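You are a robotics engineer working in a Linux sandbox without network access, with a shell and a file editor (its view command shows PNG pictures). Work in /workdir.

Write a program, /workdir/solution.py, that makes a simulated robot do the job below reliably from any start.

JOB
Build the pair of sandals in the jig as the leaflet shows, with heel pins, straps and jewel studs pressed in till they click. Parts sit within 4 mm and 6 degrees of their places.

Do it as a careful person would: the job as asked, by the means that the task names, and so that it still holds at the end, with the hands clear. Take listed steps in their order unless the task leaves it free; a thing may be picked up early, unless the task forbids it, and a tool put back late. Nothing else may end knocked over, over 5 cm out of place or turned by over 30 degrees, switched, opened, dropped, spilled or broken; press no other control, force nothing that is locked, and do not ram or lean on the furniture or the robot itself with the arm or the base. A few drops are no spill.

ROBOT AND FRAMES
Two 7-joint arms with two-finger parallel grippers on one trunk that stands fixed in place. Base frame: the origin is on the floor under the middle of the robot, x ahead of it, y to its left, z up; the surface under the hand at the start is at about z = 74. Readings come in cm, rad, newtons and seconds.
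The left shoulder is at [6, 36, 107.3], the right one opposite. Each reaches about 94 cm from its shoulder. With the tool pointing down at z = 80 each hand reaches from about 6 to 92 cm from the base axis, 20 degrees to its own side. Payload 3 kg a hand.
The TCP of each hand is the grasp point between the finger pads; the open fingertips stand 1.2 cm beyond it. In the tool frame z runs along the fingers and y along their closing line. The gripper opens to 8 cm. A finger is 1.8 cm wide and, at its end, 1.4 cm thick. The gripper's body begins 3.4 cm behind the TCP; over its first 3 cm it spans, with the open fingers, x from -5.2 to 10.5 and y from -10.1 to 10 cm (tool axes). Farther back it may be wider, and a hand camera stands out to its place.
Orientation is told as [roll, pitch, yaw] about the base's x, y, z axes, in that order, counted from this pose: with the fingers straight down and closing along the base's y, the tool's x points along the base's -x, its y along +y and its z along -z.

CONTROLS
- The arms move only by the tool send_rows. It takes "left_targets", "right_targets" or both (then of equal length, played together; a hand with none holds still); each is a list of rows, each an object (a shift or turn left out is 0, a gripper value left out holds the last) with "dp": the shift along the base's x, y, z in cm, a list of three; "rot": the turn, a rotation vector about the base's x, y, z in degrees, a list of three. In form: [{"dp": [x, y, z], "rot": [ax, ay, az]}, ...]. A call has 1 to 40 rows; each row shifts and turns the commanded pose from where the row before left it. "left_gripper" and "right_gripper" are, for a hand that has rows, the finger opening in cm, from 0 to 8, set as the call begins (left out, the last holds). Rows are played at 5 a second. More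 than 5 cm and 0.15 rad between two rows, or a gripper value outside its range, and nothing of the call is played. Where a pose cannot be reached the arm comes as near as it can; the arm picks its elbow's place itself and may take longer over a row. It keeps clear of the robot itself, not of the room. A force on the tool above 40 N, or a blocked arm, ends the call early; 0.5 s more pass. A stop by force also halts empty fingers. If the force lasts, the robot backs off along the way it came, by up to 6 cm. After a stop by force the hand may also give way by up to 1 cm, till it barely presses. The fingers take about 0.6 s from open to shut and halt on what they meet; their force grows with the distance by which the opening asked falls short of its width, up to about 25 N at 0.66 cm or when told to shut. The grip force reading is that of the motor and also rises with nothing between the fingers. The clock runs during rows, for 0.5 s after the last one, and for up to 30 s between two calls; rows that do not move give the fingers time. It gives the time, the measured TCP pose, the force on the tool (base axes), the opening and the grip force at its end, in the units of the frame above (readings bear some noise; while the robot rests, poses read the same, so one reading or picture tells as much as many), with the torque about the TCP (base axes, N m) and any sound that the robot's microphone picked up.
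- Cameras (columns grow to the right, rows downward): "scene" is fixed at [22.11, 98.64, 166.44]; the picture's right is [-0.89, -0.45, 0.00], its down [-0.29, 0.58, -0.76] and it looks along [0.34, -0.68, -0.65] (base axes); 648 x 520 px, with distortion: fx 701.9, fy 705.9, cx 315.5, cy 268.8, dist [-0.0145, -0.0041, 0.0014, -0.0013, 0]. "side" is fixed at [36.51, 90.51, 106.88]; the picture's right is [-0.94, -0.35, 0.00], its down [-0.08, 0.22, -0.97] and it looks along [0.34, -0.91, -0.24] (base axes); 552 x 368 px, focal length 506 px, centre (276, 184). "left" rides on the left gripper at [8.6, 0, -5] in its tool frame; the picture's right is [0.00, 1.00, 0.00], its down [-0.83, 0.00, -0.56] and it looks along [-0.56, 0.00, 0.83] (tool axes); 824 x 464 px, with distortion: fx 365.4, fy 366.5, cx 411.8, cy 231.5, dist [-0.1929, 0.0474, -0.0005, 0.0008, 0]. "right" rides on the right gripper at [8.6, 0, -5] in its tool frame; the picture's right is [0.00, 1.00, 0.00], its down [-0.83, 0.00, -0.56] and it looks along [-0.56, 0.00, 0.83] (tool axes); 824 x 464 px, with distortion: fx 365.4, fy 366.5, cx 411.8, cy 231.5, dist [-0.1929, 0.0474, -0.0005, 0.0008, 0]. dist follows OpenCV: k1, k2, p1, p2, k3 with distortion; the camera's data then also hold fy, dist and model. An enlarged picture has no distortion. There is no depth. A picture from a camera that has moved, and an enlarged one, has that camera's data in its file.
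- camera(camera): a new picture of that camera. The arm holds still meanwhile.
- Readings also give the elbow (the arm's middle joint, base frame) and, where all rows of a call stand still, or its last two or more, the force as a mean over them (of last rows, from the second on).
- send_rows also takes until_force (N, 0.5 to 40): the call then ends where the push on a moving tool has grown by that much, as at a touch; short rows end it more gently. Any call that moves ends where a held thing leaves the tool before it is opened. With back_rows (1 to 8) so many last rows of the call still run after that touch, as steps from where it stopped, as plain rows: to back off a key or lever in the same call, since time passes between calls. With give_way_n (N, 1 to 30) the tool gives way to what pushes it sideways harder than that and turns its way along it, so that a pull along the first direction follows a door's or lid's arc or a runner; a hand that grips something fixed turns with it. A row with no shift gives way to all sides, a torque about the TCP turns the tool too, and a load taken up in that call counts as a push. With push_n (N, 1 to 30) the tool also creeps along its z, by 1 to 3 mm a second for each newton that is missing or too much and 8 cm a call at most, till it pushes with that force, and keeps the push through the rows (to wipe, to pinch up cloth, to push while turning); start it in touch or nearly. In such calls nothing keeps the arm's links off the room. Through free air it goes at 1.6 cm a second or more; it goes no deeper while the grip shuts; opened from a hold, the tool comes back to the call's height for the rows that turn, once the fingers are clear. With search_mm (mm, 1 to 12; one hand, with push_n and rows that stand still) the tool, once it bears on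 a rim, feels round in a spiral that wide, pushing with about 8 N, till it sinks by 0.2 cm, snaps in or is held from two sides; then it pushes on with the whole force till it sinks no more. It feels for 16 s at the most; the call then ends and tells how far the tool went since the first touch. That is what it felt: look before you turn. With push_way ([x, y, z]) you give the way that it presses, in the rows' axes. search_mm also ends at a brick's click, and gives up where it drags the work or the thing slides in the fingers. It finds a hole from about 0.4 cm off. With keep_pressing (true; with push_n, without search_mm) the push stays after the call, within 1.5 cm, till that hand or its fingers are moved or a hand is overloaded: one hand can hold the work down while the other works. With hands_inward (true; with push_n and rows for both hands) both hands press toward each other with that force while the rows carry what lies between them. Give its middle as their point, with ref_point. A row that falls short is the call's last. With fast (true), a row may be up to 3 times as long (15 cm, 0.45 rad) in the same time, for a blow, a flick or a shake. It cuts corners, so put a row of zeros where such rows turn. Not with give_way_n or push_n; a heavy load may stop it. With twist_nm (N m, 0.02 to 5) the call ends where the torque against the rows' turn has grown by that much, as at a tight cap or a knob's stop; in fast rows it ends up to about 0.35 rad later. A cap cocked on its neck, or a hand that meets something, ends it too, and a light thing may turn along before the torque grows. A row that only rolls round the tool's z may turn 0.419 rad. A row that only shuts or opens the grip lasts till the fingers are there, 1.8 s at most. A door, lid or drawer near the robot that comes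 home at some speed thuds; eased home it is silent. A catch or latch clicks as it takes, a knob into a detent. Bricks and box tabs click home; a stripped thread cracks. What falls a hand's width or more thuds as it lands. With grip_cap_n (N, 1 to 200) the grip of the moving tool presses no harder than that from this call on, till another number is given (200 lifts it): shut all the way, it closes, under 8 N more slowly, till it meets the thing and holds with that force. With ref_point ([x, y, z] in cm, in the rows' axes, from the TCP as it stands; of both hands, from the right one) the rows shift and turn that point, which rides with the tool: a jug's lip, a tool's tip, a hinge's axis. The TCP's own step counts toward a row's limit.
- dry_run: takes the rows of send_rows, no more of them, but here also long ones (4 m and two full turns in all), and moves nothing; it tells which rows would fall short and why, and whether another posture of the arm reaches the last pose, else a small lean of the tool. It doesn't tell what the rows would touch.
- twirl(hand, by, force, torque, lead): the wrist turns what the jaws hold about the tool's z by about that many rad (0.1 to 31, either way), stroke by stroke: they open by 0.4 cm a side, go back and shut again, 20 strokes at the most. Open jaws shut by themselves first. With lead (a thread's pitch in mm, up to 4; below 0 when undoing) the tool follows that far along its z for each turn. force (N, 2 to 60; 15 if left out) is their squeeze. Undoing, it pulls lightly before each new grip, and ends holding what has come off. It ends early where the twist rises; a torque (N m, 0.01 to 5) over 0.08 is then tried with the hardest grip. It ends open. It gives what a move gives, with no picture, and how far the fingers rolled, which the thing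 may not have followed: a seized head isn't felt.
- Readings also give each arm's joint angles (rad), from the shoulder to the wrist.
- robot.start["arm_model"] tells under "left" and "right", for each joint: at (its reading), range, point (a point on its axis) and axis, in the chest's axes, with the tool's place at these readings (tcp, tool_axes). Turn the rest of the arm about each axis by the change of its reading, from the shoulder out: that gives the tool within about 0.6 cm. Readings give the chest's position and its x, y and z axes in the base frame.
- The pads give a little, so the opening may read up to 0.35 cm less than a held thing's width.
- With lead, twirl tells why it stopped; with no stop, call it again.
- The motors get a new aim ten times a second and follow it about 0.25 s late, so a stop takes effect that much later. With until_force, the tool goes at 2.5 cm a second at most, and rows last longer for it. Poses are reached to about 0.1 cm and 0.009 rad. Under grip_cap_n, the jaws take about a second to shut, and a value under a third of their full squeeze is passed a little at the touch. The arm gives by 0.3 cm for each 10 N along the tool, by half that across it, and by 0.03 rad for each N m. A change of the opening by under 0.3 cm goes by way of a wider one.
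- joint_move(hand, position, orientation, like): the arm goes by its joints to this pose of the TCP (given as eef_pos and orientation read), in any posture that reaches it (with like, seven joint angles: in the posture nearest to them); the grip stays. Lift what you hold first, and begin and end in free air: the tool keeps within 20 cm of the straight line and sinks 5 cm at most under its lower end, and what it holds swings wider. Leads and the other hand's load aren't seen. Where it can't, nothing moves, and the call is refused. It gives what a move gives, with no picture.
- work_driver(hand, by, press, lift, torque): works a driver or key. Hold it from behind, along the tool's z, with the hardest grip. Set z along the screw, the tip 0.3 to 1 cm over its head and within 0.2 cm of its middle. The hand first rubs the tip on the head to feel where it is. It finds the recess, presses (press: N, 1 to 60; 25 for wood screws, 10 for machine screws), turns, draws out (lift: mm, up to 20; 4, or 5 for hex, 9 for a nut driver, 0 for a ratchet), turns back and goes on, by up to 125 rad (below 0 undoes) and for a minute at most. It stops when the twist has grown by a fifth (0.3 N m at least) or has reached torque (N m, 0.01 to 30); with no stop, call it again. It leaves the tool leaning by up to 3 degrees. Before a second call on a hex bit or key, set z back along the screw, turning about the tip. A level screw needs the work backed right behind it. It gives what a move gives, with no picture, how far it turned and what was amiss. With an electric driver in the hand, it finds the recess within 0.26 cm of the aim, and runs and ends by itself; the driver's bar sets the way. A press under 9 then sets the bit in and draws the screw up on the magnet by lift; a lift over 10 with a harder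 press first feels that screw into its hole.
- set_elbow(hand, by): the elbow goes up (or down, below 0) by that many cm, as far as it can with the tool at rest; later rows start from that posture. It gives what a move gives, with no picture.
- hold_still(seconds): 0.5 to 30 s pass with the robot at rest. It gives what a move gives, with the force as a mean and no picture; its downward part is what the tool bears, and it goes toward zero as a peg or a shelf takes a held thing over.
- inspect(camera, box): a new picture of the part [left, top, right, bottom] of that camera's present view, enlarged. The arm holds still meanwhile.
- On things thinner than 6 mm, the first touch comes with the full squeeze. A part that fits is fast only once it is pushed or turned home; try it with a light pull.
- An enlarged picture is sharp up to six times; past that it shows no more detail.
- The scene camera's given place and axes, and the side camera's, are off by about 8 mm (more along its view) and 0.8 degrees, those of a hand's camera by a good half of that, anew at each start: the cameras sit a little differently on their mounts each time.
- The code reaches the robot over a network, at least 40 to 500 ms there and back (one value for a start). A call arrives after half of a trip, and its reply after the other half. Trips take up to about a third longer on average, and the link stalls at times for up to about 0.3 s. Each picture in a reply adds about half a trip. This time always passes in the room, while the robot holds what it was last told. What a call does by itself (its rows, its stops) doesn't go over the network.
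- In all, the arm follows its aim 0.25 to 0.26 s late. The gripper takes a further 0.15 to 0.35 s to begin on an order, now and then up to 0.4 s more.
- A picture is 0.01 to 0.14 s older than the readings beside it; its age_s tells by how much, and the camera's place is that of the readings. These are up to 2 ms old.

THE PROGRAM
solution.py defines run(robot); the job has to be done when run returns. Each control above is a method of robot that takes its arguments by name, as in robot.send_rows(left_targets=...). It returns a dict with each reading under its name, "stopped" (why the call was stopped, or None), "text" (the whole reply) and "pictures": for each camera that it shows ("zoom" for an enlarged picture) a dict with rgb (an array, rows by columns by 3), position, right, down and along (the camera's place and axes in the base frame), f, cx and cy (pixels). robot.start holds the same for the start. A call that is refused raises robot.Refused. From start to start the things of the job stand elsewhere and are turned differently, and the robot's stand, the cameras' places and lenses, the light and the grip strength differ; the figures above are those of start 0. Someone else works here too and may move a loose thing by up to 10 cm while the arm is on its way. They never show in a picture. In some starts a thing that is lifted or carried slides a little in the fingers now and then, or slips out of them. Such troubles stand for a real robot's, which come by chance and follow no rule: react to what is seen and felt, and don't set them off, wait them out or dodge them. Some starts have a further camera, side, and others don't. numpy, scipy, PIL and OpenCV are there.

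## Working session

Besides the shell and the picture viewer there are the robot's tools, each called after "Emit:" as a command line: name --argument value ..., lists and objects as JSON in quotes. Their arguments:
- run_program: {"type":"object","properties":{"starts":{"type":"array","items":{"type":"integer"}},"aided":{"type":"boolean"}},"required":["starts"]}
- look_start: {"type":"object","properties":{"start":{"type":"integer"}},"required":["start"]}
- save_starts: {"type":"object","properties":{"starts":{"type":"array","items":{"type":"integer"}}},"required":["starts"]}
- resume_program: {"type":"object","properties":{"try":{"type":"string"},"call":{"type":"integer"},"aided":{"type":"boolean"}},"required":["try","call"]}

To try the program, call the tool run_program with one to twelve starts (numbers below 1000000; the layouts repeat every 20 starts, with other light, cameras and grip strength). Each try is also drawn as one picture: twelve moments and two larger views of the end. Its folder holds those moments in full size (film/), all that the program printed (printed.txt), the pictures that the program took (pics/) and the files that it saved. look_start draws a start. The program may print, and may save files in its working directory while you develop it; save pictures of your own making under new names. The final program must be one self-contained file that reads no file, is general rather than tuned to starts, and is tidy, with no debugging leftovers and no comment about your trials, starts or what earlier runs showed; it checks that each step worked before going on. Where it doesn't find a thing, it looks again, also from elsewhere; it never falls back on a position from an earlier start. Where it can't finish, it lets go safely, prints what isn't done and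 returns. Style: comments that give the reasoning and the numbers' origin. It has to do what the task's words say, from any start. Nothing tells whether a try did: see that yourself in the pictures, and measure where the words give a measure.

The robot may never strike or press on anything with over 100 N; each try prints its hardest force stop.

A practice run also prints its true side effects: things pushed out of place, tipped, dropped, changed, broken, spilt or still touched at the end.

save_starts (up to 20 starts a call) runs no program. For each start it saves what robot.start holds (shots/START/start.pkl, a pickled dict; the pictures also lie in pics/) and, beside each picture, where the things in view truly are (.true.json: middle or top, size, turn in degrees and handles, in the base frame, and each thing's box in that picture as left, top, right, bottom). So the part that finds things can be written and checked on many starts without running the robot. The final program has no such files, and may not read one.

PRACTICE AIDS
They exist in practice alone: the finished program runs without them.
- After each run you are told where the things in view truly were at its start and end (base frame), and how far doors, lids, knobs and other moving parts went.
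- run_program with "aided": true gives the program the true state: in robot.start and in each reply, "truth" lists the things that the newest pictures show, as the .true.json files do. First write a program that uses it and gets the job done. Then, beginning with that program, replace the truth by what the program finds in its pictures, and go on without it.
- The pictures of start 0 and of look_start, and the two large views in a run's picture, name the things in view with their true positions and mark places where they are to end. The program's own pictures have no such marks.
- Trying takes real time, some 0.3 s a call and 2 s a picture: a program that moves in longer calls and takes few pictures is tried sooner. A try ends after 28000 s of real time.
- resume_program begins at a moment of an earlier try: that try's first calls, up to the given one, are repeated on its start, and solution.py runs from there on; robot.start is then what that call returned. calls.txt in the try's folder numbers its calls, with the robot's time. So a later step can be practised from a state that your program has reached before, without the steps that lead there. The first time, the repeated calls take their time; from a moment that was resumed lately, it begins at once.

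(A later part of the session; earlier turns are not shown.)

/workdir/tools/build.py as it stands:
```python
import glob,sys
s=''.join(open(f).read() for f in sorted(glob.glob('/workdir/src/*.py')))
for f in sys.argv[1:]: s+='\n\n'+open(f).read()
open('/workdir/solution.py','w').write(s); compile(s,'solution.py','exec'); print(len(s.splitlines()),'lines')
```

```bash
cd /workdir; python tools/build.py; cat src/h_work.py src/i_job.py
```

```text
2647 lines


# ---------------------------------------------------------------- handling a part

JIG_SHAPE = Shape(JIG + STEEL, step=0.15)
HOVER = 1.6     # cm between a part and its support while the two are measured


def between_pads(part, tool, width):
    """Whether a part reaches at least 0.2 cm in between the pads; by less than that it slips out."""
    x, y, z = apply(inverse(tool), part.points()).T
    return ((np.abs(x) < 0.9) & (np.abs(y) < width / 2 + 0.3) & (z < FINGERTIP - 0.2)).any()


class Shifted(Trouble):
    def __init__(self, seat):
        super().__init__(f"the {seat} doesn't lie as it did")
        self.seat = seat


class Worker(Cell):
    """Picks parts up, passes them on, lays them aside, seats them and presses them home."""

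    def __init__(self, robot):
        super().__init__(robot)
        self.seats = []
        for step, side in itertools.product(STEPS, HANDS):
            self.seats.append(Seat(step, side, self.seats))

    def table_holds(self, part, grips, ground, arm, among=None, lifts=(0, 0.1, 0.25)):
        """For each grip, the best way for an arm to lay a part on the table; what it then takes to seat it counts too."""
        usual, result = grips_of(part.name), {}
        seats = [seat.usual_holds(self.bench.bare, self.arms) for seat in self.seats if seat.name == part.name and not seat.part]
        numbers = np.unique([number for puts in seats for _, number in puts]).astype(int)
        for cost, at in table_spots(part, ground, arm.hand):
            holds = grips.holds(at, ground, [arm], lifts, among)
            picks = usual.holds(at, ground, self.arms, among=numbers) if holds and len(numbers) else {}
            onward = min([plan.cost for puts in seats for plan in usual.plans(picks, puts)] + [7])
            for key, hold in holds.items():
                total = hold.cost + cost + 0.6 * onward
                if key not in result or total < result[key].cost:
                    result[key] = hold._replace(cost=total)
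        return result

    def pick(self, part, hold):
        arm = hold.arm
        self.go(arm, shifted(hold.tool @ pose(-RUN_IN * Z), 3 * Z), hold.opening)
        tool = self.confirm(part, arm) @ hold.tool
        self.close_on(part, hold, tool)
        if arm.follow([shifted(arm.tool(), 2.2 * Z)], 0.5, until_force=15) and arm.tool()[2, 3] < tool[2, 3] + 1.5:
            self.let_go(arm, hold.opening)
            raise Trouble(f"the {part.name} is caught on something")
        view = arm.look(apply(arm.tool() @ arm.load.at, part.shape.hull))
        score = self.measure_load(arm, [view], inverse(hold.square) @ hold.grip)
        if score < 0.35 or not between_pads(part, shifted(arm.tool(), 0.15 * arm.tool()[:3, 2]), hold.width):
            arm.feel(tool, TOUCH)
            self.let_go(arm, hold.opening)
            raise Trouble(f"the {part.name} isn't in the hand as it should be")

    def confirm(self, part, arm):
        """Checks from just above it that a part still lies as it did; returns the small shift in its reading."""
        view = arm.look(apply(part.at, part.shape.hull))
        blockers = self.bench.blockers(self.resting(part), part.centre())
        _, score, visible = fit(part.shape, part.at, [view], NARROWING[2:], slack(0.08, 1.5), blockers)
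        reading = self.bench.read_again(part, part.views[:3] + [view])
        new = twin(part.shape, reading.at, part.at)
        if (score < 0.45 and visible > 0.4) or apart(part.shape, part.at, new) > 0.4:
            raise Trouble(f"the {part.name} doesn't lie as it did")
        change, part.at = new @ inverse(part.at), new
        return change

    def close_on(self, part, hold, tool):
        """Brings the open fingers round a part and shuts them. They may touch what it lies on."""
        arm = hold.arm
        arm.move([tool @ pose(-RUN_IN * Z)], 1.5)
        if arm.feel(tool, TOUCH):
            short = max(apply(inverse(arm.tool()), tool[:3, 3])[2], 0)
            tool = tool @ pose(-(short + 0.03) * Z)
            if short > 0.4 or not between_pads(part, tool, hold.width):
                self.rise(arm, RUN_IN - short)
                raise Trouble(f"the hand met something on its way to the {part.name}")
        arm.settle(tool)
        arm.follow([], opening=0, rest=3)
        skew = angle(hold.grip[:3, 1], hold.square[:3, 1])        # a skewed part gets narrower if it turns square
        if not hold.width - 0.45 - skew / 25 < arm.read("opening") < hold.width + 0.3 + skew / 100:
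            arm.follow([], opening=max(hold.opening, arm.read("opening") + 0.5), rest=3)
            self.rise(arm, RUN_IN)
            raise Trouble(f"the fingers didn't close on the {part.name} as they should")
        arm.load = Load(part, inverse(arm.tool()) @ part.at, arm.read("opening") + 0.1)

    def let_go(self, arm, opening):
        """Opens the fingers and takes them away; the part stays where the hand had it."""
        part = arm.load.part
        part.at, part.checks, arm.load = arm.tool() @ arm.load.at, 0, None
        part.doubt()
        arm.follow([], opening=max(opening, arm.read("opening") + 0.5), rest=3)
        self.rise(arm, RUN_IN)

    def measure_load(self, arm, views, square=pose()):
        """Finds how a part really sits in the hand, and tells how much of its outline bears that out.

        If it isn't as expected it has turned square to the pads, slid along them or turned about the closing line.
        """
        part, tool = arm.load.part, arm.tool()
        blockers = self.bench.blockers(self.resting(), tool[:3, 3]) + [a.triangles() for a in self.arms]
        starts = [pose()] + [blend(pose(), square, 0.5), square] * (not np.allclose(square, pose()))
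        slips = [pose(rotation=turn(Y, degrees)) for degrees in (7, -7, 15, -15, 30, -30)]
        slips += [pose(shift) for shift in (0.8 * Z, 0.8 * X, -0.8 * X, -0.8 * Z)]
        known, best = slack((0.4, 0.15, 0.4), (4, 10, 4), tool[:3, :3]), None
        for number, slip in enumerate(starts + slips, 1):
            found = fit(part.shape, tool @ slip @ arm.load.at, views, NARROWING[1:], known, blockers, tool[:3, 3])
            if best is None or found[1] > best[1] + 0.05:
                best = found
            if best[1] > SEEN and number >= len(starts):
                break
        if best[1] > 0.35:
            part.at = twin(part.shape, best[0], tool @ arm.load.at)
            arm.load = arm.load._replace(at=inverse(tool) @ part.at)
        return best[1]

    def lay_down(self, arm):
        """Lowers the held part till it touches the bare table, or till the fingers all but do, and lets go."""
        arm.follow([], rest=2)      # shows whether the part is still there
        part, ground = arm.load.part, self.ground()
        grips = grips_of(part.name).only(arm.load)
        holds = self.table_holds(part, grips, ground, arm, lifts=(0, 0.1, 0.25, 0.5, 1, 2))
        if holds:
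            tool = min(holds.values(), key=lambda hold: hold.cost).tool
        else:       # no stance suits the way it is held, so it goes down as it hangs
            spots = [(x, y * SIDE[arm.hand], 0) for x, y in STRIP]
            tools = np.array([pose(spot, arm.tool()[:3, :3]) for spot in spots])
            points = placed(tools, apply(arm.load.at, part.shape.points))
            tool = tools[(ground.at(points, SPARE).max(axis=1) + (points[..., 0].min(axis=1) < TABLE_EDGE + 2)).argmin()]
        opening, points = min(arm.load.width + 2 * GAP, 8), apply(tool @ arm.load.at, part.shape.points)
        tool = shifted(tool, -Z * min((points[:, 2] - ground.at(points, 0)).min(), headroom(ground, tool[None], opening)[0]))
        self.go(arm, shifted(tool, 2 * Z))
        arm.feel(tool, 3)
        self.let_go(arm, opening)
        level = settled(part.name, part.at, self.ground(part))
        part.at, part.laid = part.at if level is None else level, part.laid + 1

    def shove(self, part, shove):
        """Shoves a part along with a fingertip; where it ends is only roughly known."""
        arm, way = shove.arm, unit(shove.travel)
        self.go(arm, shifted(shove.start, 3 * Z), shove.opening)
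        part.doubt()
        if arm.feel(shove.start, TOUCH) and arm.misses(shove.start) > 0.4:
            self.rise(arm, 1)
            raise Trouble(f"the hand met something on its way to the {part.name}")
        start = arm.tool()
        arm.follow([shifted(start, shove.travel + 0.05 * Z)], 0.3, until_force=8)
        part.at = shifted(part.at, way * max((arm.tool() - start)[:3, 3] @ way - 1, 0))
        arm.move([shifted(arm.tool(), 0.2 * Z - 0.5 * way), shifted(arm.tool(), 4 * Z - 0.5 * way)], 1)

    def pass_on(self, plan):
        """One hand holds the part out, and the other takes it."""
        giver, taker, part = plan.pick.arm, plan.put.arm, plan.pick.arm.load.part
        self.park(taker)
        self.go(giver, twin(part.shape, plan.meeting, plan.meeting @ plan.pick.grip @ giver.load.at) @ inverse(giver.load.at))
        take = plan.meeting @ plan.put.grip
        self.approach(taker, take @ pose(-6 * Z), plan.put.opening)
        try:
            hull = apply(giver.tool() @ giver.load.at, part.shape.hull)
            if self.measure_load(giver, [arm.look(hull) for arm in self.arms]) < 0.4:
                raise Trouble(f"the {part.name} isn't in the hand as it should be")
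            self.close_on(part, plan.put, twin(part.shape, part.at, plan.meeting) @ plan.put.grip)
        except Trouble:
            taker.move([take @ pose(-14 * Z)], 2)
            raise
        giver.load = None
        giver.follow([], opening=plan.pick.width + 2 * GAP, rest=3)
        giver.move([giver.tool() @ pose(-3 * Z)], 1)
        giver.move([giver.tool() @ pose(-9 * Z)])
        self.park(giver)
        if self.measure_load(taker, [taker.look(apply(part.at, part.shape.hull))]) < 0.35:
            raise Trouble(f"the {part.name} isn't in the hand as it should be")

    def approach(self, arm, goal, opening):
        """Goes to a pose close to the other hand, the last stretch along the fingers."""
        path = arm.route(goal @ pose(-9 * Z), self.ground(), self.other(arm).tool())
        if not path:
            raise Trouble(f"there is no clear way for the {arm.hand} hand")
        arm.move(path + [goal], opening=opening)

    def aim(self, seat, hold, height):
        """The tool's pose that has the held part so high over its seat."""
        load = hold.arm.load
        return shifted(twin(load.part.shape, seat.pose(), hold.tool @ load.at), height * Z) @ inverse(load.at)

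    def least_height(self, seat, hold):
        """How near to its seat the hand can bring a part, as it now holds it, and still open."""
        tool, load = self.aim(seat, hold, 0), hold.arm.load
        if not hold.arm.may_reach(tool[None])[0]:
            raise Trouble(f"the {hold.arm.hand} arm can't reach the seat as it holds the {load.part.name}")
        room = min(headroom(self.ground(), tool[None], opening)[0] for opening in (load.width, hold.opening))
        if -room > seat.step.lifts[-1] + 0.16:
            raise Trouble(f"the fingers would be in the way of the {load.part.name}")
        return max(seat.step.lifts[0], -room - 0.04)

    def surroundings(self, seat):
        """The support's edges within 5 cm of a seat."""
        edges = apply(seat.support.part.at, seat.support.part.shape.edge) if seat.support else JIG_SHAPE.edge
        return edges[np.linalg.norm(edges - seat.nominal[:3, 3], axis=1) < 5]

    def watch(self, arm, seat, part):
        """Has the other hand's camera look at a part and its seat, crosswise to this hand's own camera."""
        wanted = np.r_[apply(part.at, part.shape.edge[::1 + len(part.shape.edge) // 300]), self.surroundings(seat)[::2] + 0.05 * Z]
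        blockers = self.bench.blockers(self.resting(part), part.centre()) + [arm.triangles()]
        self.take_vantage(self.other(arm), wanted, blockers, [(arm.tool() @ CAMERA)[:3, 3]], (32, 40), (45, 57, 68), (1, 1, 0))

    def measure_both(self, seat, arm):
        """Measures a part and its support in the same two pictures, so that the cameras' errors cancel."""
        part, support = arm.load.part, seat.support.part if seat.support else None
        part.at = arm.tool() @ arm.load.at
        focus = np.r_[apply(part.at, part.shape.hull), self.surroundings(seat)]
        views = [a.look(focus, 0.7) for a in self.arms]
        if self.measure_load(arm, views) < 0.4:
            raise Trouble(f"the {part.name} isn't in the hand as it should be")
        blockers = self.bench.blockers(self.resting(support), seat.nominal[:3, 3]) + [a.triangles() for a in self.arms]
        blockers.append(part.triangles())
        if support:
            at, score, _ = fit(support.shape, support.at, views, NARROWING[2:], slack(0.12, (0.3, 0.3, 1.5)), blockers,
                               seat.nominal[:3, 3])
            if score < 0.35:
                raise Shifted(seat.support)
            support.at = at
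        else:
            seat.jig = fit(JIG_SHAPE, pose(), views, NARROWING[3:], slack(0.06, 0.05), blockers[1:], seat.nominal[:3, 3])[0]
        return views

    def insert(self, seat, hold):
        """Lines the held part up over its seat and lowers it in.

        Once it is in its holes it is never drawn back: it would lift what it sticks in.
        """
        arm, part, step = hold.arm, hold.arm.load.part, seat.step
        self.least_height(seat, hold)
        self.go(arm, self.aim(seat, hold, step.entry + HOVER))
        part.at, self.link.clicks = arm.tool() @ arm.load.at, 0
        self.watch(arm, seat, part)
        stuck = None
        for _ in range(5):
            try:
                self.measure_both(seat, arm)
            except Shifted:
                if stuck is not None:       # the support has come up with it
                    arm.feel(stuck, TOUCH)
                    self.let_go(arm, hold.opening)
                raise
            lift = self.least_height(seat, hold)
            above, ready = (self.aim(seat, hold, step.entry + height) for height in (HOVER, 0.3))
            if arm.misses(above) > 0.5:
                arm.move([above], 1)
                continue
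            arm.move([ready], 0.5, until_force=TOUCH)
            arm.settle(ready)
            arm.follow([self.aim(seat, hold, lift - 0.04)], 0.12, until_force=TOUCH)
            if (arm.tool() @ arm.load.at - seat.pose())[2, 3] < max(lift + 0.2, step.entry - step.guide):
                return self.let_go(arm, hold.opening)
            stuck = arm.tool()
            arm.move([above], 0.6)
        raise Trouble(f"the {part.name} won't go in")

    def inspect_seat(self, seat, part):
        """Reads a part in its seat anew, as both cameras see it."""
        views = [arm.look(apply(part.at, part.shape.hull), 1.5) for arm in self.arms]
        blockers = self.bench.blockers(self.resting(part), part.centre()) + [arm.triangles() for arm in self.arms]
        place = twin(part.shape, seat.pose(), part.at)
        at, score, _ = max((fit(part.shape, start, views, NARROWING[1:], slack(0.3, 3), blockers)
                            for start in (place, blend(place, part.at, 0.5), part.at)), key=lambda found: found[1])
        if score < 0.45 or painted(part.shape, at, views, blockers) < 0.35:
            raise Trouble(f"the {part.name} isn't in its place")
        part.at, part.views = twin(part.shape, at, place), views

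    def press(self, arm, seat, part, forces):
        """Presses on a part's middle with the shut fingers, harder by steps till it clicks."""
        crown = part.shape.skin[np.hypot(*part.shape.skin[:, :2].T) < 0.6, 2].max()
        top, ground = apply(part.at, crown * Z), self.ground(part)
        home = np.r_[top[:2], seat.nominal[2, 3] + crown + FINGERTIP]
        tools = np.array([pose(home, turn(Z, heading) @ TOOL_DOWN) for heading in range(-165, 181, 15)])
        joints, strain = arm.solve(tools, ground)
        cost = strain + 0.3 * np.abs(joints - arm.read("joint angles")).max(axis=1)
        cost += 10 * (headroom(ground, tools, 0, 0.3) < 0.1) + 10 * (hands_gap(tools, self.other(arm).tool()) < 2)
        tool = tools[cost.argmin()]
        above = shifted(tool, Z * (part.points()[:, 2].max() + FINGERTIP + 0.7 - home[2]))
        self.go(arm, shifted(above, 1.5 * Z), 0)
        arm.move([above], 1)
        arm.follow([shifted(tool, -0.3 * Z)], 0.2, until_force=TOUCH)
        for force in forces:
            arm.follow([], rest=10, push_n=force)
            if self.link.clicks:
                break
        arm.move([shifted(arm.tool(), 4.5 * Z)], 1.5)
        arm.follow([], opening=8, rest=2)
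        self.watch(arm, seat, part)


# ---------------------------------------------------------------- the order of the work

# N, for 2 s each. A pin rubs with 10 N and clicks at about 20; with the arm's sideways drag, the last press
# stays under the robot's stop at 40 N.
PRESSES = (8, 15, 15, 22, 22, 28)
MOVES, SETBACKS = 150, 15       # the job needs about 30 moves; it is given up after so many setbacks at one seat


def on_jig(part):
    """Whether a part lies on the jig, or so near that it would be in the way of the fingers."""
    x, y, _ = part.points().T
    return ((x > -5) & (x < 22) & (np.abs(y) < 11)).any()


def distinct(options):
    """The cheapest of these options whose picks differ by more than 0.2 rad."""
    kept = []
    for option in sorted(options, key=lambda option: option[0]):
        pick, picks = option[1].pick, [plan.pick for _, plan, _ in kept]
        if len(kept) < 5 and all(pick.arm is not p.arm or np.linalg.norm(turn_between(pick.tool, p.tool)) > 0.2 for p in picks):
            kept.append(option)
    return kept


class Job(Worker):
    """Fills the seats in the leaflet's order, and makes good what goes wrong on the way."""

    def begin(self):
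        views = self.survey()
        self.calibrate(views)
        self.take_stock(views, *AREA)

    def open_seats(self):
        return [seat for seat in self.seats if not seat.part]

    def work(self):
        """Makes one move after another; after a setback it first finds out how things stand."""
        setbacks = collections.Counter()
        for _ in range(MOVES):
            try:
                if not self.calibrated:
                    self.begin()
                self.put_right()
                if not self.open_seats():
                    return self.look_over()
                self.advance(self.open_seats()[0])
            except self.mishaps as trouble:
                print("Setback:", trouble)
                setbacks[len(self.open_seats())] += 1
                if max(setbacks.values()) == SETBACKS:
                    return
                self.take_note(trouble)

    def take_note(self, trouble):
        """What falls may knock the top part off a stack, and what has shifted takes along what lies on it."""
        if isinstance(trouble, Dropped):
            arm, part = trouble.arm, trouble.arm.load.part
            part.at, part.checks, arm.load = arm.tool() @ arm.load.at, 0, None
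            below = [seat for seat in self.seats if seat.is_next() and seat.name == part.name and seat.error(part)[0] < 1]
            if below:       # it may well have fallen into its seat
                part.at = twin(part.shape, below[0].pose(), part.at)
                part.doubt()
            else:
                self.bench.parts.remove(part)
                self.lost.append(part.centre())
            for side in HANDS:
                self.reopen([seat for seat in self.seats if seat.side == side and seat.part][-1:])
        if isinstance(trouble, Shifted):
            self.reopen([seat for seat in self.seats[self.seats.index(trouble.seat):] if seat.side == trouble.seat.side])

    def reopen(self, seats):
        """Has the parts in these seats looked at again; they count as loose unless a pin holds them together."""
        for seat in seats:
            if seat.part:
                seat.part.doubt()
                if not any(s.part and s.side == seat.side and s.name == "pin" for s in self.seats):
                    seat.part.fitted, seat.part.checks, seat.part = False, 0, None

    def free_hands(self):
        for arm in sorted(self.arms, key=lambda arm: bool(arm.load)):
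            if arm.overstretched():
                arm.follow([shifted(arm.tool(), Z * max(20 - arm.tool()[2, 3], 0))], 1, until_force=15)
                arm.unwind(4 * Z - 8 * X)
            if arm.load:
                self.lay_down(arm)
            else:
                self.rise(arm)

    def put_right(self):
        """Frees the hands, looks at whatever may no longer be where it was, and finishes what stands in a seat."""
        self.free_hands()
        for arm in self.arms:
            if arm.wound_up():
                self.park(arm)
        self.examine_unclear()
        self.find_lost()
        for seat, part in itertools.product(self.seats, self.loose()):
            if seat.is_next() and not part.fitted and seat.takes(part) and part.checks < (5 if seat.name in SNAPS else 2):
                self.finish(seat, part, self.arms[HANDS.index(seat.side)])

    def advance(self, seat):
        """One move toward filling a seat."""
        parts = [part for part in self.loose() if part.name == seat.name]
        if not parts:
            self.bench.phantoms.clear()
            self.take_stock(self.survey(), *AREA)
            if seat.name not in [part.name for part in self.loose()]:
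                raise Trouble(f"no {seat.name} is to be seen")
            return
        part = max(parts, key=lambda p: 100 * on_jig(p) + SIDE[seat.side] * p.centre()[1])
        in_the_way = [other for other in self.loose() if other is not part and on_jig(other)]
        if in_the_way:
            self.move_part(max(in_the_way, key=lambda p: p.points()[:, 2].max()))
        else:
            self.move_part(part, seat)

    def move_part(self, part, seat=None, waiting=()):
        """Takes a part to its seat, or aside if there is none; or first takes away a part that is in its way."""
        if not part.examined and part.name in ("shank", "stud"):     # the overview shows too little of them
            return self.examine(part)
        neighbours = sorted((p for p in self.loose() if p is not part and p not in waiting),
                            key=lambda p: cKDTree(p.points()).query(part.points()[::5])[0].min())[:4]
        for other in neighbours:
            points = part.points()
            if (BARE_TABLE.bearing([other]).at(points, 0) > points[:, 2] + 0.5).mean() > 0.02:
                return self.move_part(other, None, (*waiting, part))
        if len(part.failures) > 2 and not part.laid and self.shove_free(part):
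            return
        for draws in ([0], [1, 2, 3, 4]):
            for _, plan, goal in distinct([option for draw in draws for option in self.options(part, seat, draw)]):
                if self.within_reach(plan.pick.arm, plan.pick.tool, plan.put.tool if plan.meeting is None else plan.meeting @ plan.pick.grip):
                    return self.carry_out(part, plan, goal)
            for without in [[other] for other in neighbours] + [neighbours]:
                if without and self.options(part, seat, draws[0], without):
                    return self.move_part(without[0], None, (*waiting, part))
        if not self.shove_free(part):
            part.doubt()
            raise Trouble(f"the hands can't get at the {part.name}")

    def shove_free(self, part):
        """Shoves a part to where it is easier to pick up, and tells whether there was a way to."""
        for shove in shoves(part, self.ground(part), self.arms)[:8]:
            if self.within_reach(shove.arm, shove.start, shifted(shove.start, shove.travel)):
                part.failures.clear()
                self.shove(part, shove)
                return True
        return False

    def options(self, part, seat, draw, without=()):
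        """The ways to move a part: each one's cost, its plan, and the seat at which it ends, if it does.

        How a part will sit in a skewed grip isn't known beforehand, so with one it is only laid aside.
        """
        grips, ground = grips_of(part.name, draw), self.ground(part, *without)
        picks = grips.holds(part.at, ground, self.arms)
        for key, hold in picks.items():
            repeats = sum(np.abs(hold.grip - grip).max() < 0.5 for grip in part.failures)
            picks[key] = hold._replace(cost=hold.cost + 1.5 * repeats)
        plans, puts = [], {}
        if seat and not draw:
            puts = grips.holds(seat.pose(), ground, self.arms, seat.step.lifts, upright=3)
            plans = [(plan.cost, plan, seat) for plan in grips.plans(picks, puts)]
            if not puts:
                return []
        if min([plan[0] for plan in plans], default=np.inf) > 4:
            for arm in self.arms:
                among = np.array([hold.number for hold in grips.cheapest(picks, arm, 50)], int)
                aside = self.table_holds(part, grips, self.ground(*without), arm, among) if len(among) else {}
                plans += [(plan.cost + 2 + 3 * part.laid, plan, None) for plan in grips.plans(picks, aside)]
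                if puts and len(among):
                    plans += [(plan.cost + 2.5, plan, seat) for plan in grips.handovers(picks, puts, arm, self.other(arm), ground)]
        return plans

    def within_reach(self, arm, first, then):
        """Asks the robot whether an arm can go to one pose and on to another; its own choice of posture decides that."""
        ground = self.ground()
        self.park(self.other(arm))
        there, onward = (arm.any_route(goal, ground, self.other(arm).tool(), start)[0] for start, goal in ((None, first), (first, then)))
        return bool(there and onward) and arm.can_follow(there + onward)

    def carry_out(self, part, plan, seat):
        part.failures.append(plan.pick.grip)        # struck out again if all goes well
        try:
            self.pick(part, plan.pick)
        finally:
            part.doubt()
        if plan.meeting is not None:
            self.pass_on(plan)
        if seat:
            self.insert(seat, plan.put)
            self.inspect_seat(seat, part)
            self.finish(seat, part, plan.put.arm)
        else:
            self.lay_down(plan.put.arm)
        part.failures.pop()

    def finish(self, seat, part, arm):
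        """Presses a part that stands in its seat home, if it has yet to click or isn't quite down, and checks it.

        A click between two moves may go unheard, so one that stays silent counts as fast after two full presses.
        """
        part.checks += 1
        part.doubt()
        if not seat.takes(part):
            raise Trouble(f"the {part.name} lies beside its place")
        if (seat.name in SNAPS and not self.link.clicks) or seat.error(part)[1] > 0.15:
            self.press(arm, seat, part, PRESSES if seat.name in SNAPS else PRESSES[:1])
            self.inspect_seat(seat, part)
        beside, above = seat.error(part)
        if beside > 0.35 or above > 0.2:
            raise Trouble(f"the {part.name} isn't down in its place")
        if seat.name in SNAPS and not self.link.clicks and part.checks < 2:
            raise Trouble(f"the {part.name} didn't click")
        seat.part, part.fitted, part.examined, self.link.clicks = part, True, True, 0
        print("Done:", seat)

    def look_over(self):
        """Measures the parts on top of each sandal once more, against the job's 0.4 cm and 6 degrees."""
        for side in HANDS:
            seats = [seat for seat in self.seats if seat.side == side][-5:]
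            views = self.look_round(np.vstack([seat.part.points() for seat in seats]), 2, 1, [seat.part for seat in seats])
            for seat in seats:
                part = seat.part
                blockers = self.bench.blockers(self.resting(part), part.centre())
                at, score, _ = fit(part.shape, part.at, views, NARROWING[1:], slack(0.3, 3), blockers)
                place = twin(part.shape, seat.nominal, at)
                off = np.linalg.norm(apply(at, part.shape.centre) - apply(place, part.shape.centre))
                if score < 0.4 or off > 0.4 or np.degrees(np.linalg.norm(turn_between(place, at))) > 6:
                    print(f"Not sure: the {seat} looks out of its place")

    def leave(self):
        """Lays down what is still held, takes both hands clear, and tells what isn't done."""
        for step in [self.free_hands] * 2 + [functools.partial(self.park, arm) for arm in self.arms * 2]:
            try:
                step()
            except self.mishaps as trouble:
                print("Setback:", trouble)
                self.take_note(trouble)
        for seat in self.open_seats():
            print("Not done:", seat)


def run(robot):
    job = Job(robot)
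    job.work()
    job.leave()
```

```bash
cd /workdir; cat tools/x_dev.py; cat tools/lg.sh
```

```text
# ======================= development wrapper (never in the final file)
import os as _os, json as _json, pickle as _pk, time as _time, traceback as _tb
try:
    import threadpoolctl as _tp; _tp.threadpool_limits(1)
except Exception: pass
cv2.setNumThreads(1)
np.set_printoptions(precision=2, suppress=True, linewidth=200)
_CFG = {}
class _D: calls = 0; t = 0; f = None; nview = 0; t0 = _time.time(); job = None
def _log(*a):
    _D.f.write('%4d %4.0f %4.0f ' % (_D.calls, _D.t, _time.time() - _D.t0) + ' '.join(str(x) for x in a) + '\n'); _D.f.flush()
def _eul(M): return np.r_[M[:3, 3], Rotation.from_matrix(M[:3, :3]).as_euler('xyz', degrees=True)].round(2)
def _six(M): return np.r_[M[:3, 3], np.degrees(Rotation.from_matrix(M[:3, :3]).as_rotvec())].round(2)
class _Robot:
    def __init__(s, r): s._r = r; s.start = r.start; s.Refused = r.Refused
    def __getattr__(s, n):
        f = getattr(s._r, n)
        def g(**k):
            _D.calls += 1
            try: r = f(**k)
            except s._r.Refused as e: _log('   REFUSED', n, e); raise
            _D.t = r.get('time_s', _D.t)
            extra = {a: b for a, b in r.items() if a not in s._known and not a.startswith(('left', 'right')) and n != 'dry_run'}
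            if n == 'send_rows':
                h = 'left' if 'left_targets' in k else 'right'
                if r['stopped'] or extra or any(x in k for x in ('until_force', 'push_n')) or _CFG.get('verbose'):
                    _log('      rows', h, len(k[h + '_targets']), {a: b for a, b in k.items() if 'targets' not in a}, 'stop:', r['stopped'] and r['stopped'].replace("; the commanded pose now lies on the row's line, as far along as the tool got", '').replace('the force on the tool changed by as much as was asked', 'TOUCH'), 'F', r[h + '_wrist_force'], 'op', r[h + '_opening'], {a: b for a, b in extra.items() if not a.startswith('stopped in')}, (r['text'].split('time_s')[0][-300:].strip(), r[h + '_eef_pos']) if 'push_n' in k else '')
            if n == 'dry_run' and 'every row' not in r['text']: _log('      dry', r['text'])
            if r.get('truth'): s.truth = r['truth']
            return r
        return g
    _known = {'stops so far', 'stopped', 'text', 'time_s', 'chest position', 'chest axes', 'truth', 'pictures'}
def _vid(v):
    if not hasattr(v, 'file'):
        _D.nview += 1; v.file = _os.path.abspath('v%03d.pkl' % _D.nview)
    if not _os.path.exists(v.file):
        d = dict(v.__dict__, levels={}, bins=None, votes=None); d['rgb'] = cv2.imencode('.png', v.rgb, [cv2.IMWRITE_PNG_COMPRESSION, 1])[1]; d['valid'] = np.packbits(v.valid)
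        _pk.dump(d, open(v.file, 'wb'))
    return v.file
def _vload(f, cache={}):
    if f not in cache:
        v = View.__new__(View); v.__dict__.update(_pk.load(open(f, 'rb'))); v.rgb = cv2.imdecode(v.rgb, 1); v.bins = None
        v.valid = np.unpackbits(v.valid)[:v.rgb.size // 3].reshape(v.rgb.shape[:2]); cache[f] = v
    return cache[f]
def _pd(p): return dict({k: v for k, v in p.__dict__.items() if k != 'shape'}, views=[_vid(v) for v in p.views])
def _pl(d):
    p = Part(d['name'], d['at']); p.__dict__.update(d); p.views = [_vload(f) for f in d['views']]; return p
def _save(j):
    ix = j.bench.parts.index
    d = dict(calls=_D.calls, start=j.link.robot.start, readings={k: v for k, v in j.link.readings.items() if k != 'pictures'}, leaf=j.bench.clutter[-1], parts=[_pd(p) for p in j.bench.parts],
             phantoms=[_pd(p) for p in j.bench.phantoms], job={k: v for k, v in j.__dict__.items() if k not in ('link', 'bench', 'arms', 'seats', 'mishaps')},
             arms=[dict(base=a.base, mount=a.mount, cast=a.cast, offsets=a.offsets, pictured=a.pictured, load=a.load and (ix(a.load.part),) + tuple(a.load[1:])) for a in j.arms],
             seats=[dict({k: v for k, v in s.__dict__.items() if k not in ('step', 'support', 'nominal', 'earlier', 'usual')}, part=s.part and ix(s.part)) for s in j.seats])
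    st = _os.path.abspath('start.pkl')
    if not _os.path.exists(st): _pk.dump(d['start'], open(st, 'wb'))
    d['start'] = st; _pk.dump(d, open('ck%04d.pkl' % _D.calls, 'wb'))
def _load(robot, f):
    d = _pk.load(open(f, 'rb')); robot.start = _pk.load(open(d['start'], 'rb'))
    global find_bench
    keep, find_bench = find_bench, lambda *a: pose()
    j = Job(robot); find_bench = keep
    j.link.readings = d['readings']; j.bench.put_up(d['leaf']); j.__dict__.update(d['job'])
    j.bench.parts = [_pl(p) for p in d['parts']]; j.bench.phantoms = [_pl(p) for p in d['phantoms']]
    for a, x in zip(j.arms, d['arms']):
        a.__dict__.update(x); a.load = x['load'] and Load(j.bench.parts[x['load'][0]], *x['load'][1:])
    for s, x in zip(j.seats, d['seats']):
        s.__dict__.update(x); s.part = None if x['part'] is None else j.bench.parts[x['part']]
    _D.calls = d['calls']; return j
def _hd(h): return '%s w%.1f/%.1f th%d lean%d yaw%d c%.1f' % (h.arm.hand[0], h.width, h.opening, angle(h.grip[:3, 2], -Z), angle(h.tool[:3, 2], -Z), _eul(h.tool @ pose(rotation=TOOL_DOWN))[5], h.cost)
def _wrap(cls, name, before=None, after=None):
    f = getattr(cls, name)
    def g(self, *a, **k):
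        c = before(self, *a, **k) if before else None
        r = f(self, *a, **k)
        if after: after(self, r, c, *a, **k)
        return r
    setattr(cls, name, g)
class _Stop(Exception): pass
def _ck(j):
    _save(j)
    if sum(s.part is not None for s in j.seats) >= _CFG.get('seats', 99) or _D.setbacks >= _CFG.get('setbacks', 99) or _time.time() - _D.t0 > _CFG.get('seconds', 1e9): raise _Stop
def _items(name, items):
    _pk.dump(items, open('o%04d_%s.pkl' % (_D.calls, name), 'wb'))
def _install():
    _D.setbacks = 0
    global print
    _p = print
    def print(*a):
        _log('##', *a); _D.setbacks += a[0].startswith('Setback')
        if not a[0].startswith('Done'): _p(_D.calls, *a)
    _wrap(Job, 'put_right', _ck)
    _wrap(Arm, 'look', None, lambda s, r, c, *a, **k: (setattr(_D, 'last', (getattr(_D, 'last', []) + [r])[-4:]), s.mount[0, 3] and _vid(r)))
    _wrap(Cell, 'calibrate', None, lambda s, r, c, v: _log('calibrated', [_vid(x)[-8:-4] for x in v][::21], [(_six(a.base), _six(a.mount)) for a in s.arms], 'leaf', s.bench.clutter[-1][0, :, 1].mean().round(1)))
    _wrap(Bench, 'search', lambda s, *a: len(s.parts), lambda s, r, c, v, lo, hi: _log('search', lo, hi, [_vid(x)[-8:-4] for x in v][-4:], ''.join('\n          + %s %s %.2f' % (p.name, _eul(p.at), p.score) for p in s.parts[c:]), 'missing', s.missing(), [(p.name, p.centre().round(), round(p.score, 2)) for p in r[:4]]))
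    def ex(s, r, c, p):
        _log('examined', c, '->', p.name, _eul(p.at), '%.2f' % p.score, p in s.bench.parts, [_vid(v)[-8:-4] for v in _D.last[-3:]]); _items('examine', ([_vid(v) for v in p.views], [(p.name, p.at)]))
    _wrap(Cell, 'examine', lambda s, p: '%s %s %.2f' % (p.name, _eul(p.at), p.score), ex)
    _wrap(Job, 'carry_out', lambda s, p, pl, seat: _log('PLAN', p.name, _eul(p.at), '->', seat, '%.1f' % pl.cost, _hd(pl.pick), '|', _hd(pl.put), '' if pl.meeting is None else 'HANDOVER %s' % _eul(pl.meeting)))
    def cf(s, r, c, p, arm):
        _log('   confirm', (_six(p.at @ inverse(c))[3:]), (p.at - c)[:3, 3]); _items('confirm', ([_vid(_D.last[-1])], [(p.name, p.at)]))
    _wrap(Worker, 'confirm', lambda s, p, arm: p.at.copy(), cf)
    _wrap(Worker, 'close_on', None, lambda s, r, c, p, h, t: _log('   closed', h.arm.read('opening'), 'of %.2f' % h.width, 'grip', h.arm.read('gripper_force'), 'off', _six(inverse(t) @ h.arm.tool())))
    def ml(s, r, c, arm, views, *a):
        _log('   load %.2f' % r, (arm.load.at - c)[:3, 3], _six(arm.load.at @ inverse(c))[3:], [_vid(v)[-8:-4] for v in views]); _items('load', ([_vid(v) for v in views], [(arm.load.part.name, arm.tool() @ arm.load.at)]))
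    _wrap(Worker, 'measure_load', lambda s, arm, v, *a: arm.load.at.copy(), ml)
    def mb(s, r, c, seat, arm):
        sp = seat.support and seat.support.part
        _log('   support', _eul(sp.at) if sp else _six(seat.jig), 'part', _eul(arm.load.part.at)); _items('both', ([_vid(v) for v in r], [(arm.load.part.name, arm.load.part.at)] + ([(sp.name, sp.at)] if sp else [('jig', seat.jig)])))
    _wrap(Worker, 'measure_both', None, mb)
    _wrap(Worker, 'let_go', lambda s, arm, o: _log('   let go at', _eul(arm.tool() @ arm.load.at)))
    def ins(s, r, c, seat, p):
        _log('   seat', np.round(seat.error(p), 2), _eul(p.at), 'wanted', _eul(seat.pose())); _items('seat', ([_vid(v) for v in p.views], [(p.name, p.at)]))
    _wrap(Worker, 'inspect_seat', None, ins)
    _wrap(Worker, 'shove', lambda s, p, sh: _log('SHOVE', p.name, _eul(p.at), sh.arm.hand, 'c%.1f' % sh.cost, sh.travel.round(1), sh.opening, 'lean %d' % angle(sh.start[:3, 2], -Z), _eul(sh.start)))
    _wrap(Arm, 'unwind', lambda s: (_log('UNWIND', s.hand, s.read('joint angles'), s.read('elbow')), s.tool())[1], lambda s, r, c: _log('   unwound', s.read('joint angles'), s.read('elbow'), _six(inverse(c) @ s.tool()), s.link.readings['stopped'], s.link.readings['text'][:200]))
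    _wrap(Job, 'take_note', lambda s, t: isinstance(t, ValueError) and _log(_tb.format_exc()))
    _wrap(Worker, 'press', None, lambda s, r, c, *a: _log('   pressed', s.link.clicks))
    if _CFG.get('verbose'):
        _wrap(Arm, 'follow', None, lambda s, r, c, path, *a, **k: path and _log('         arrival', _six(inverse(path[-1]) @ s.tool())))
    global fit
    _fit = fit
    if _CFG.get('fits'):
        def fit(shape, *a, **k):
            r = _fit(shape, *a, **k)
            who = __import__('sys')._getframe(1).f_code.co_name
            if who not in ('judge', 'find_leaflet'): _log('         fit' if who != 'look_over' else '   final', who, '%.2f %.2f' % r[1:], _eul(r[0]) if who == 'look_over' else '')
            return r
_real_run = run
def run(robot):
    _CFG.update(_json.load(open('/workdir/devcfg.json'))); _D.f = open('log.txt', 'w'); _install(); robot = _Robot(robot)
    try:
        if _CFG.get('resume'):
            j = _load(robot, _CFG['resume'])
            if _CFG.get('code'): exec(open(_CFG['code']).read(), dict(globals(), j=j, robot=robot)); return
            j.work(); j.leave()
        else: _real_run(robot)
    except _Stop: _log('stopped by config')
    except Exception: _log(_tb.format_exc()); print('CRASH', _tb.format_exc()[-600:])
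    _log('end, cpu %.0f' % _time.process_time(), 'rss', __import__('resource').getrusage(0).ru_maxrss // 1000)
#!/bin/bash
# lg.sh RUN [from] [to] [v]: condensed log
f=$(ls -d /workdir/runs/$1*)/log.txt
if [ -z "$4" ]; then P='arrival|  fit |confirm|closed|^ +\+ |calibrated|rows .*stop: None.*\{\} *$|rows .*TOUCH.*\{\} *$'; else P='  fit |^ +\+ '; fi
awk -v a=${2:-0} -v b=${3:-99999} '($1+0>=a && $1+0<=b) || $1+0==0' $f | grep -Ev "$P" | sed -E 's/ +/ /g; s/^ ?([0-9]+) [0-9]+ [0-9]+/\1/; s/\[ /[/g; s/ \]/]/g' | cut -c1-${W:-190}
```

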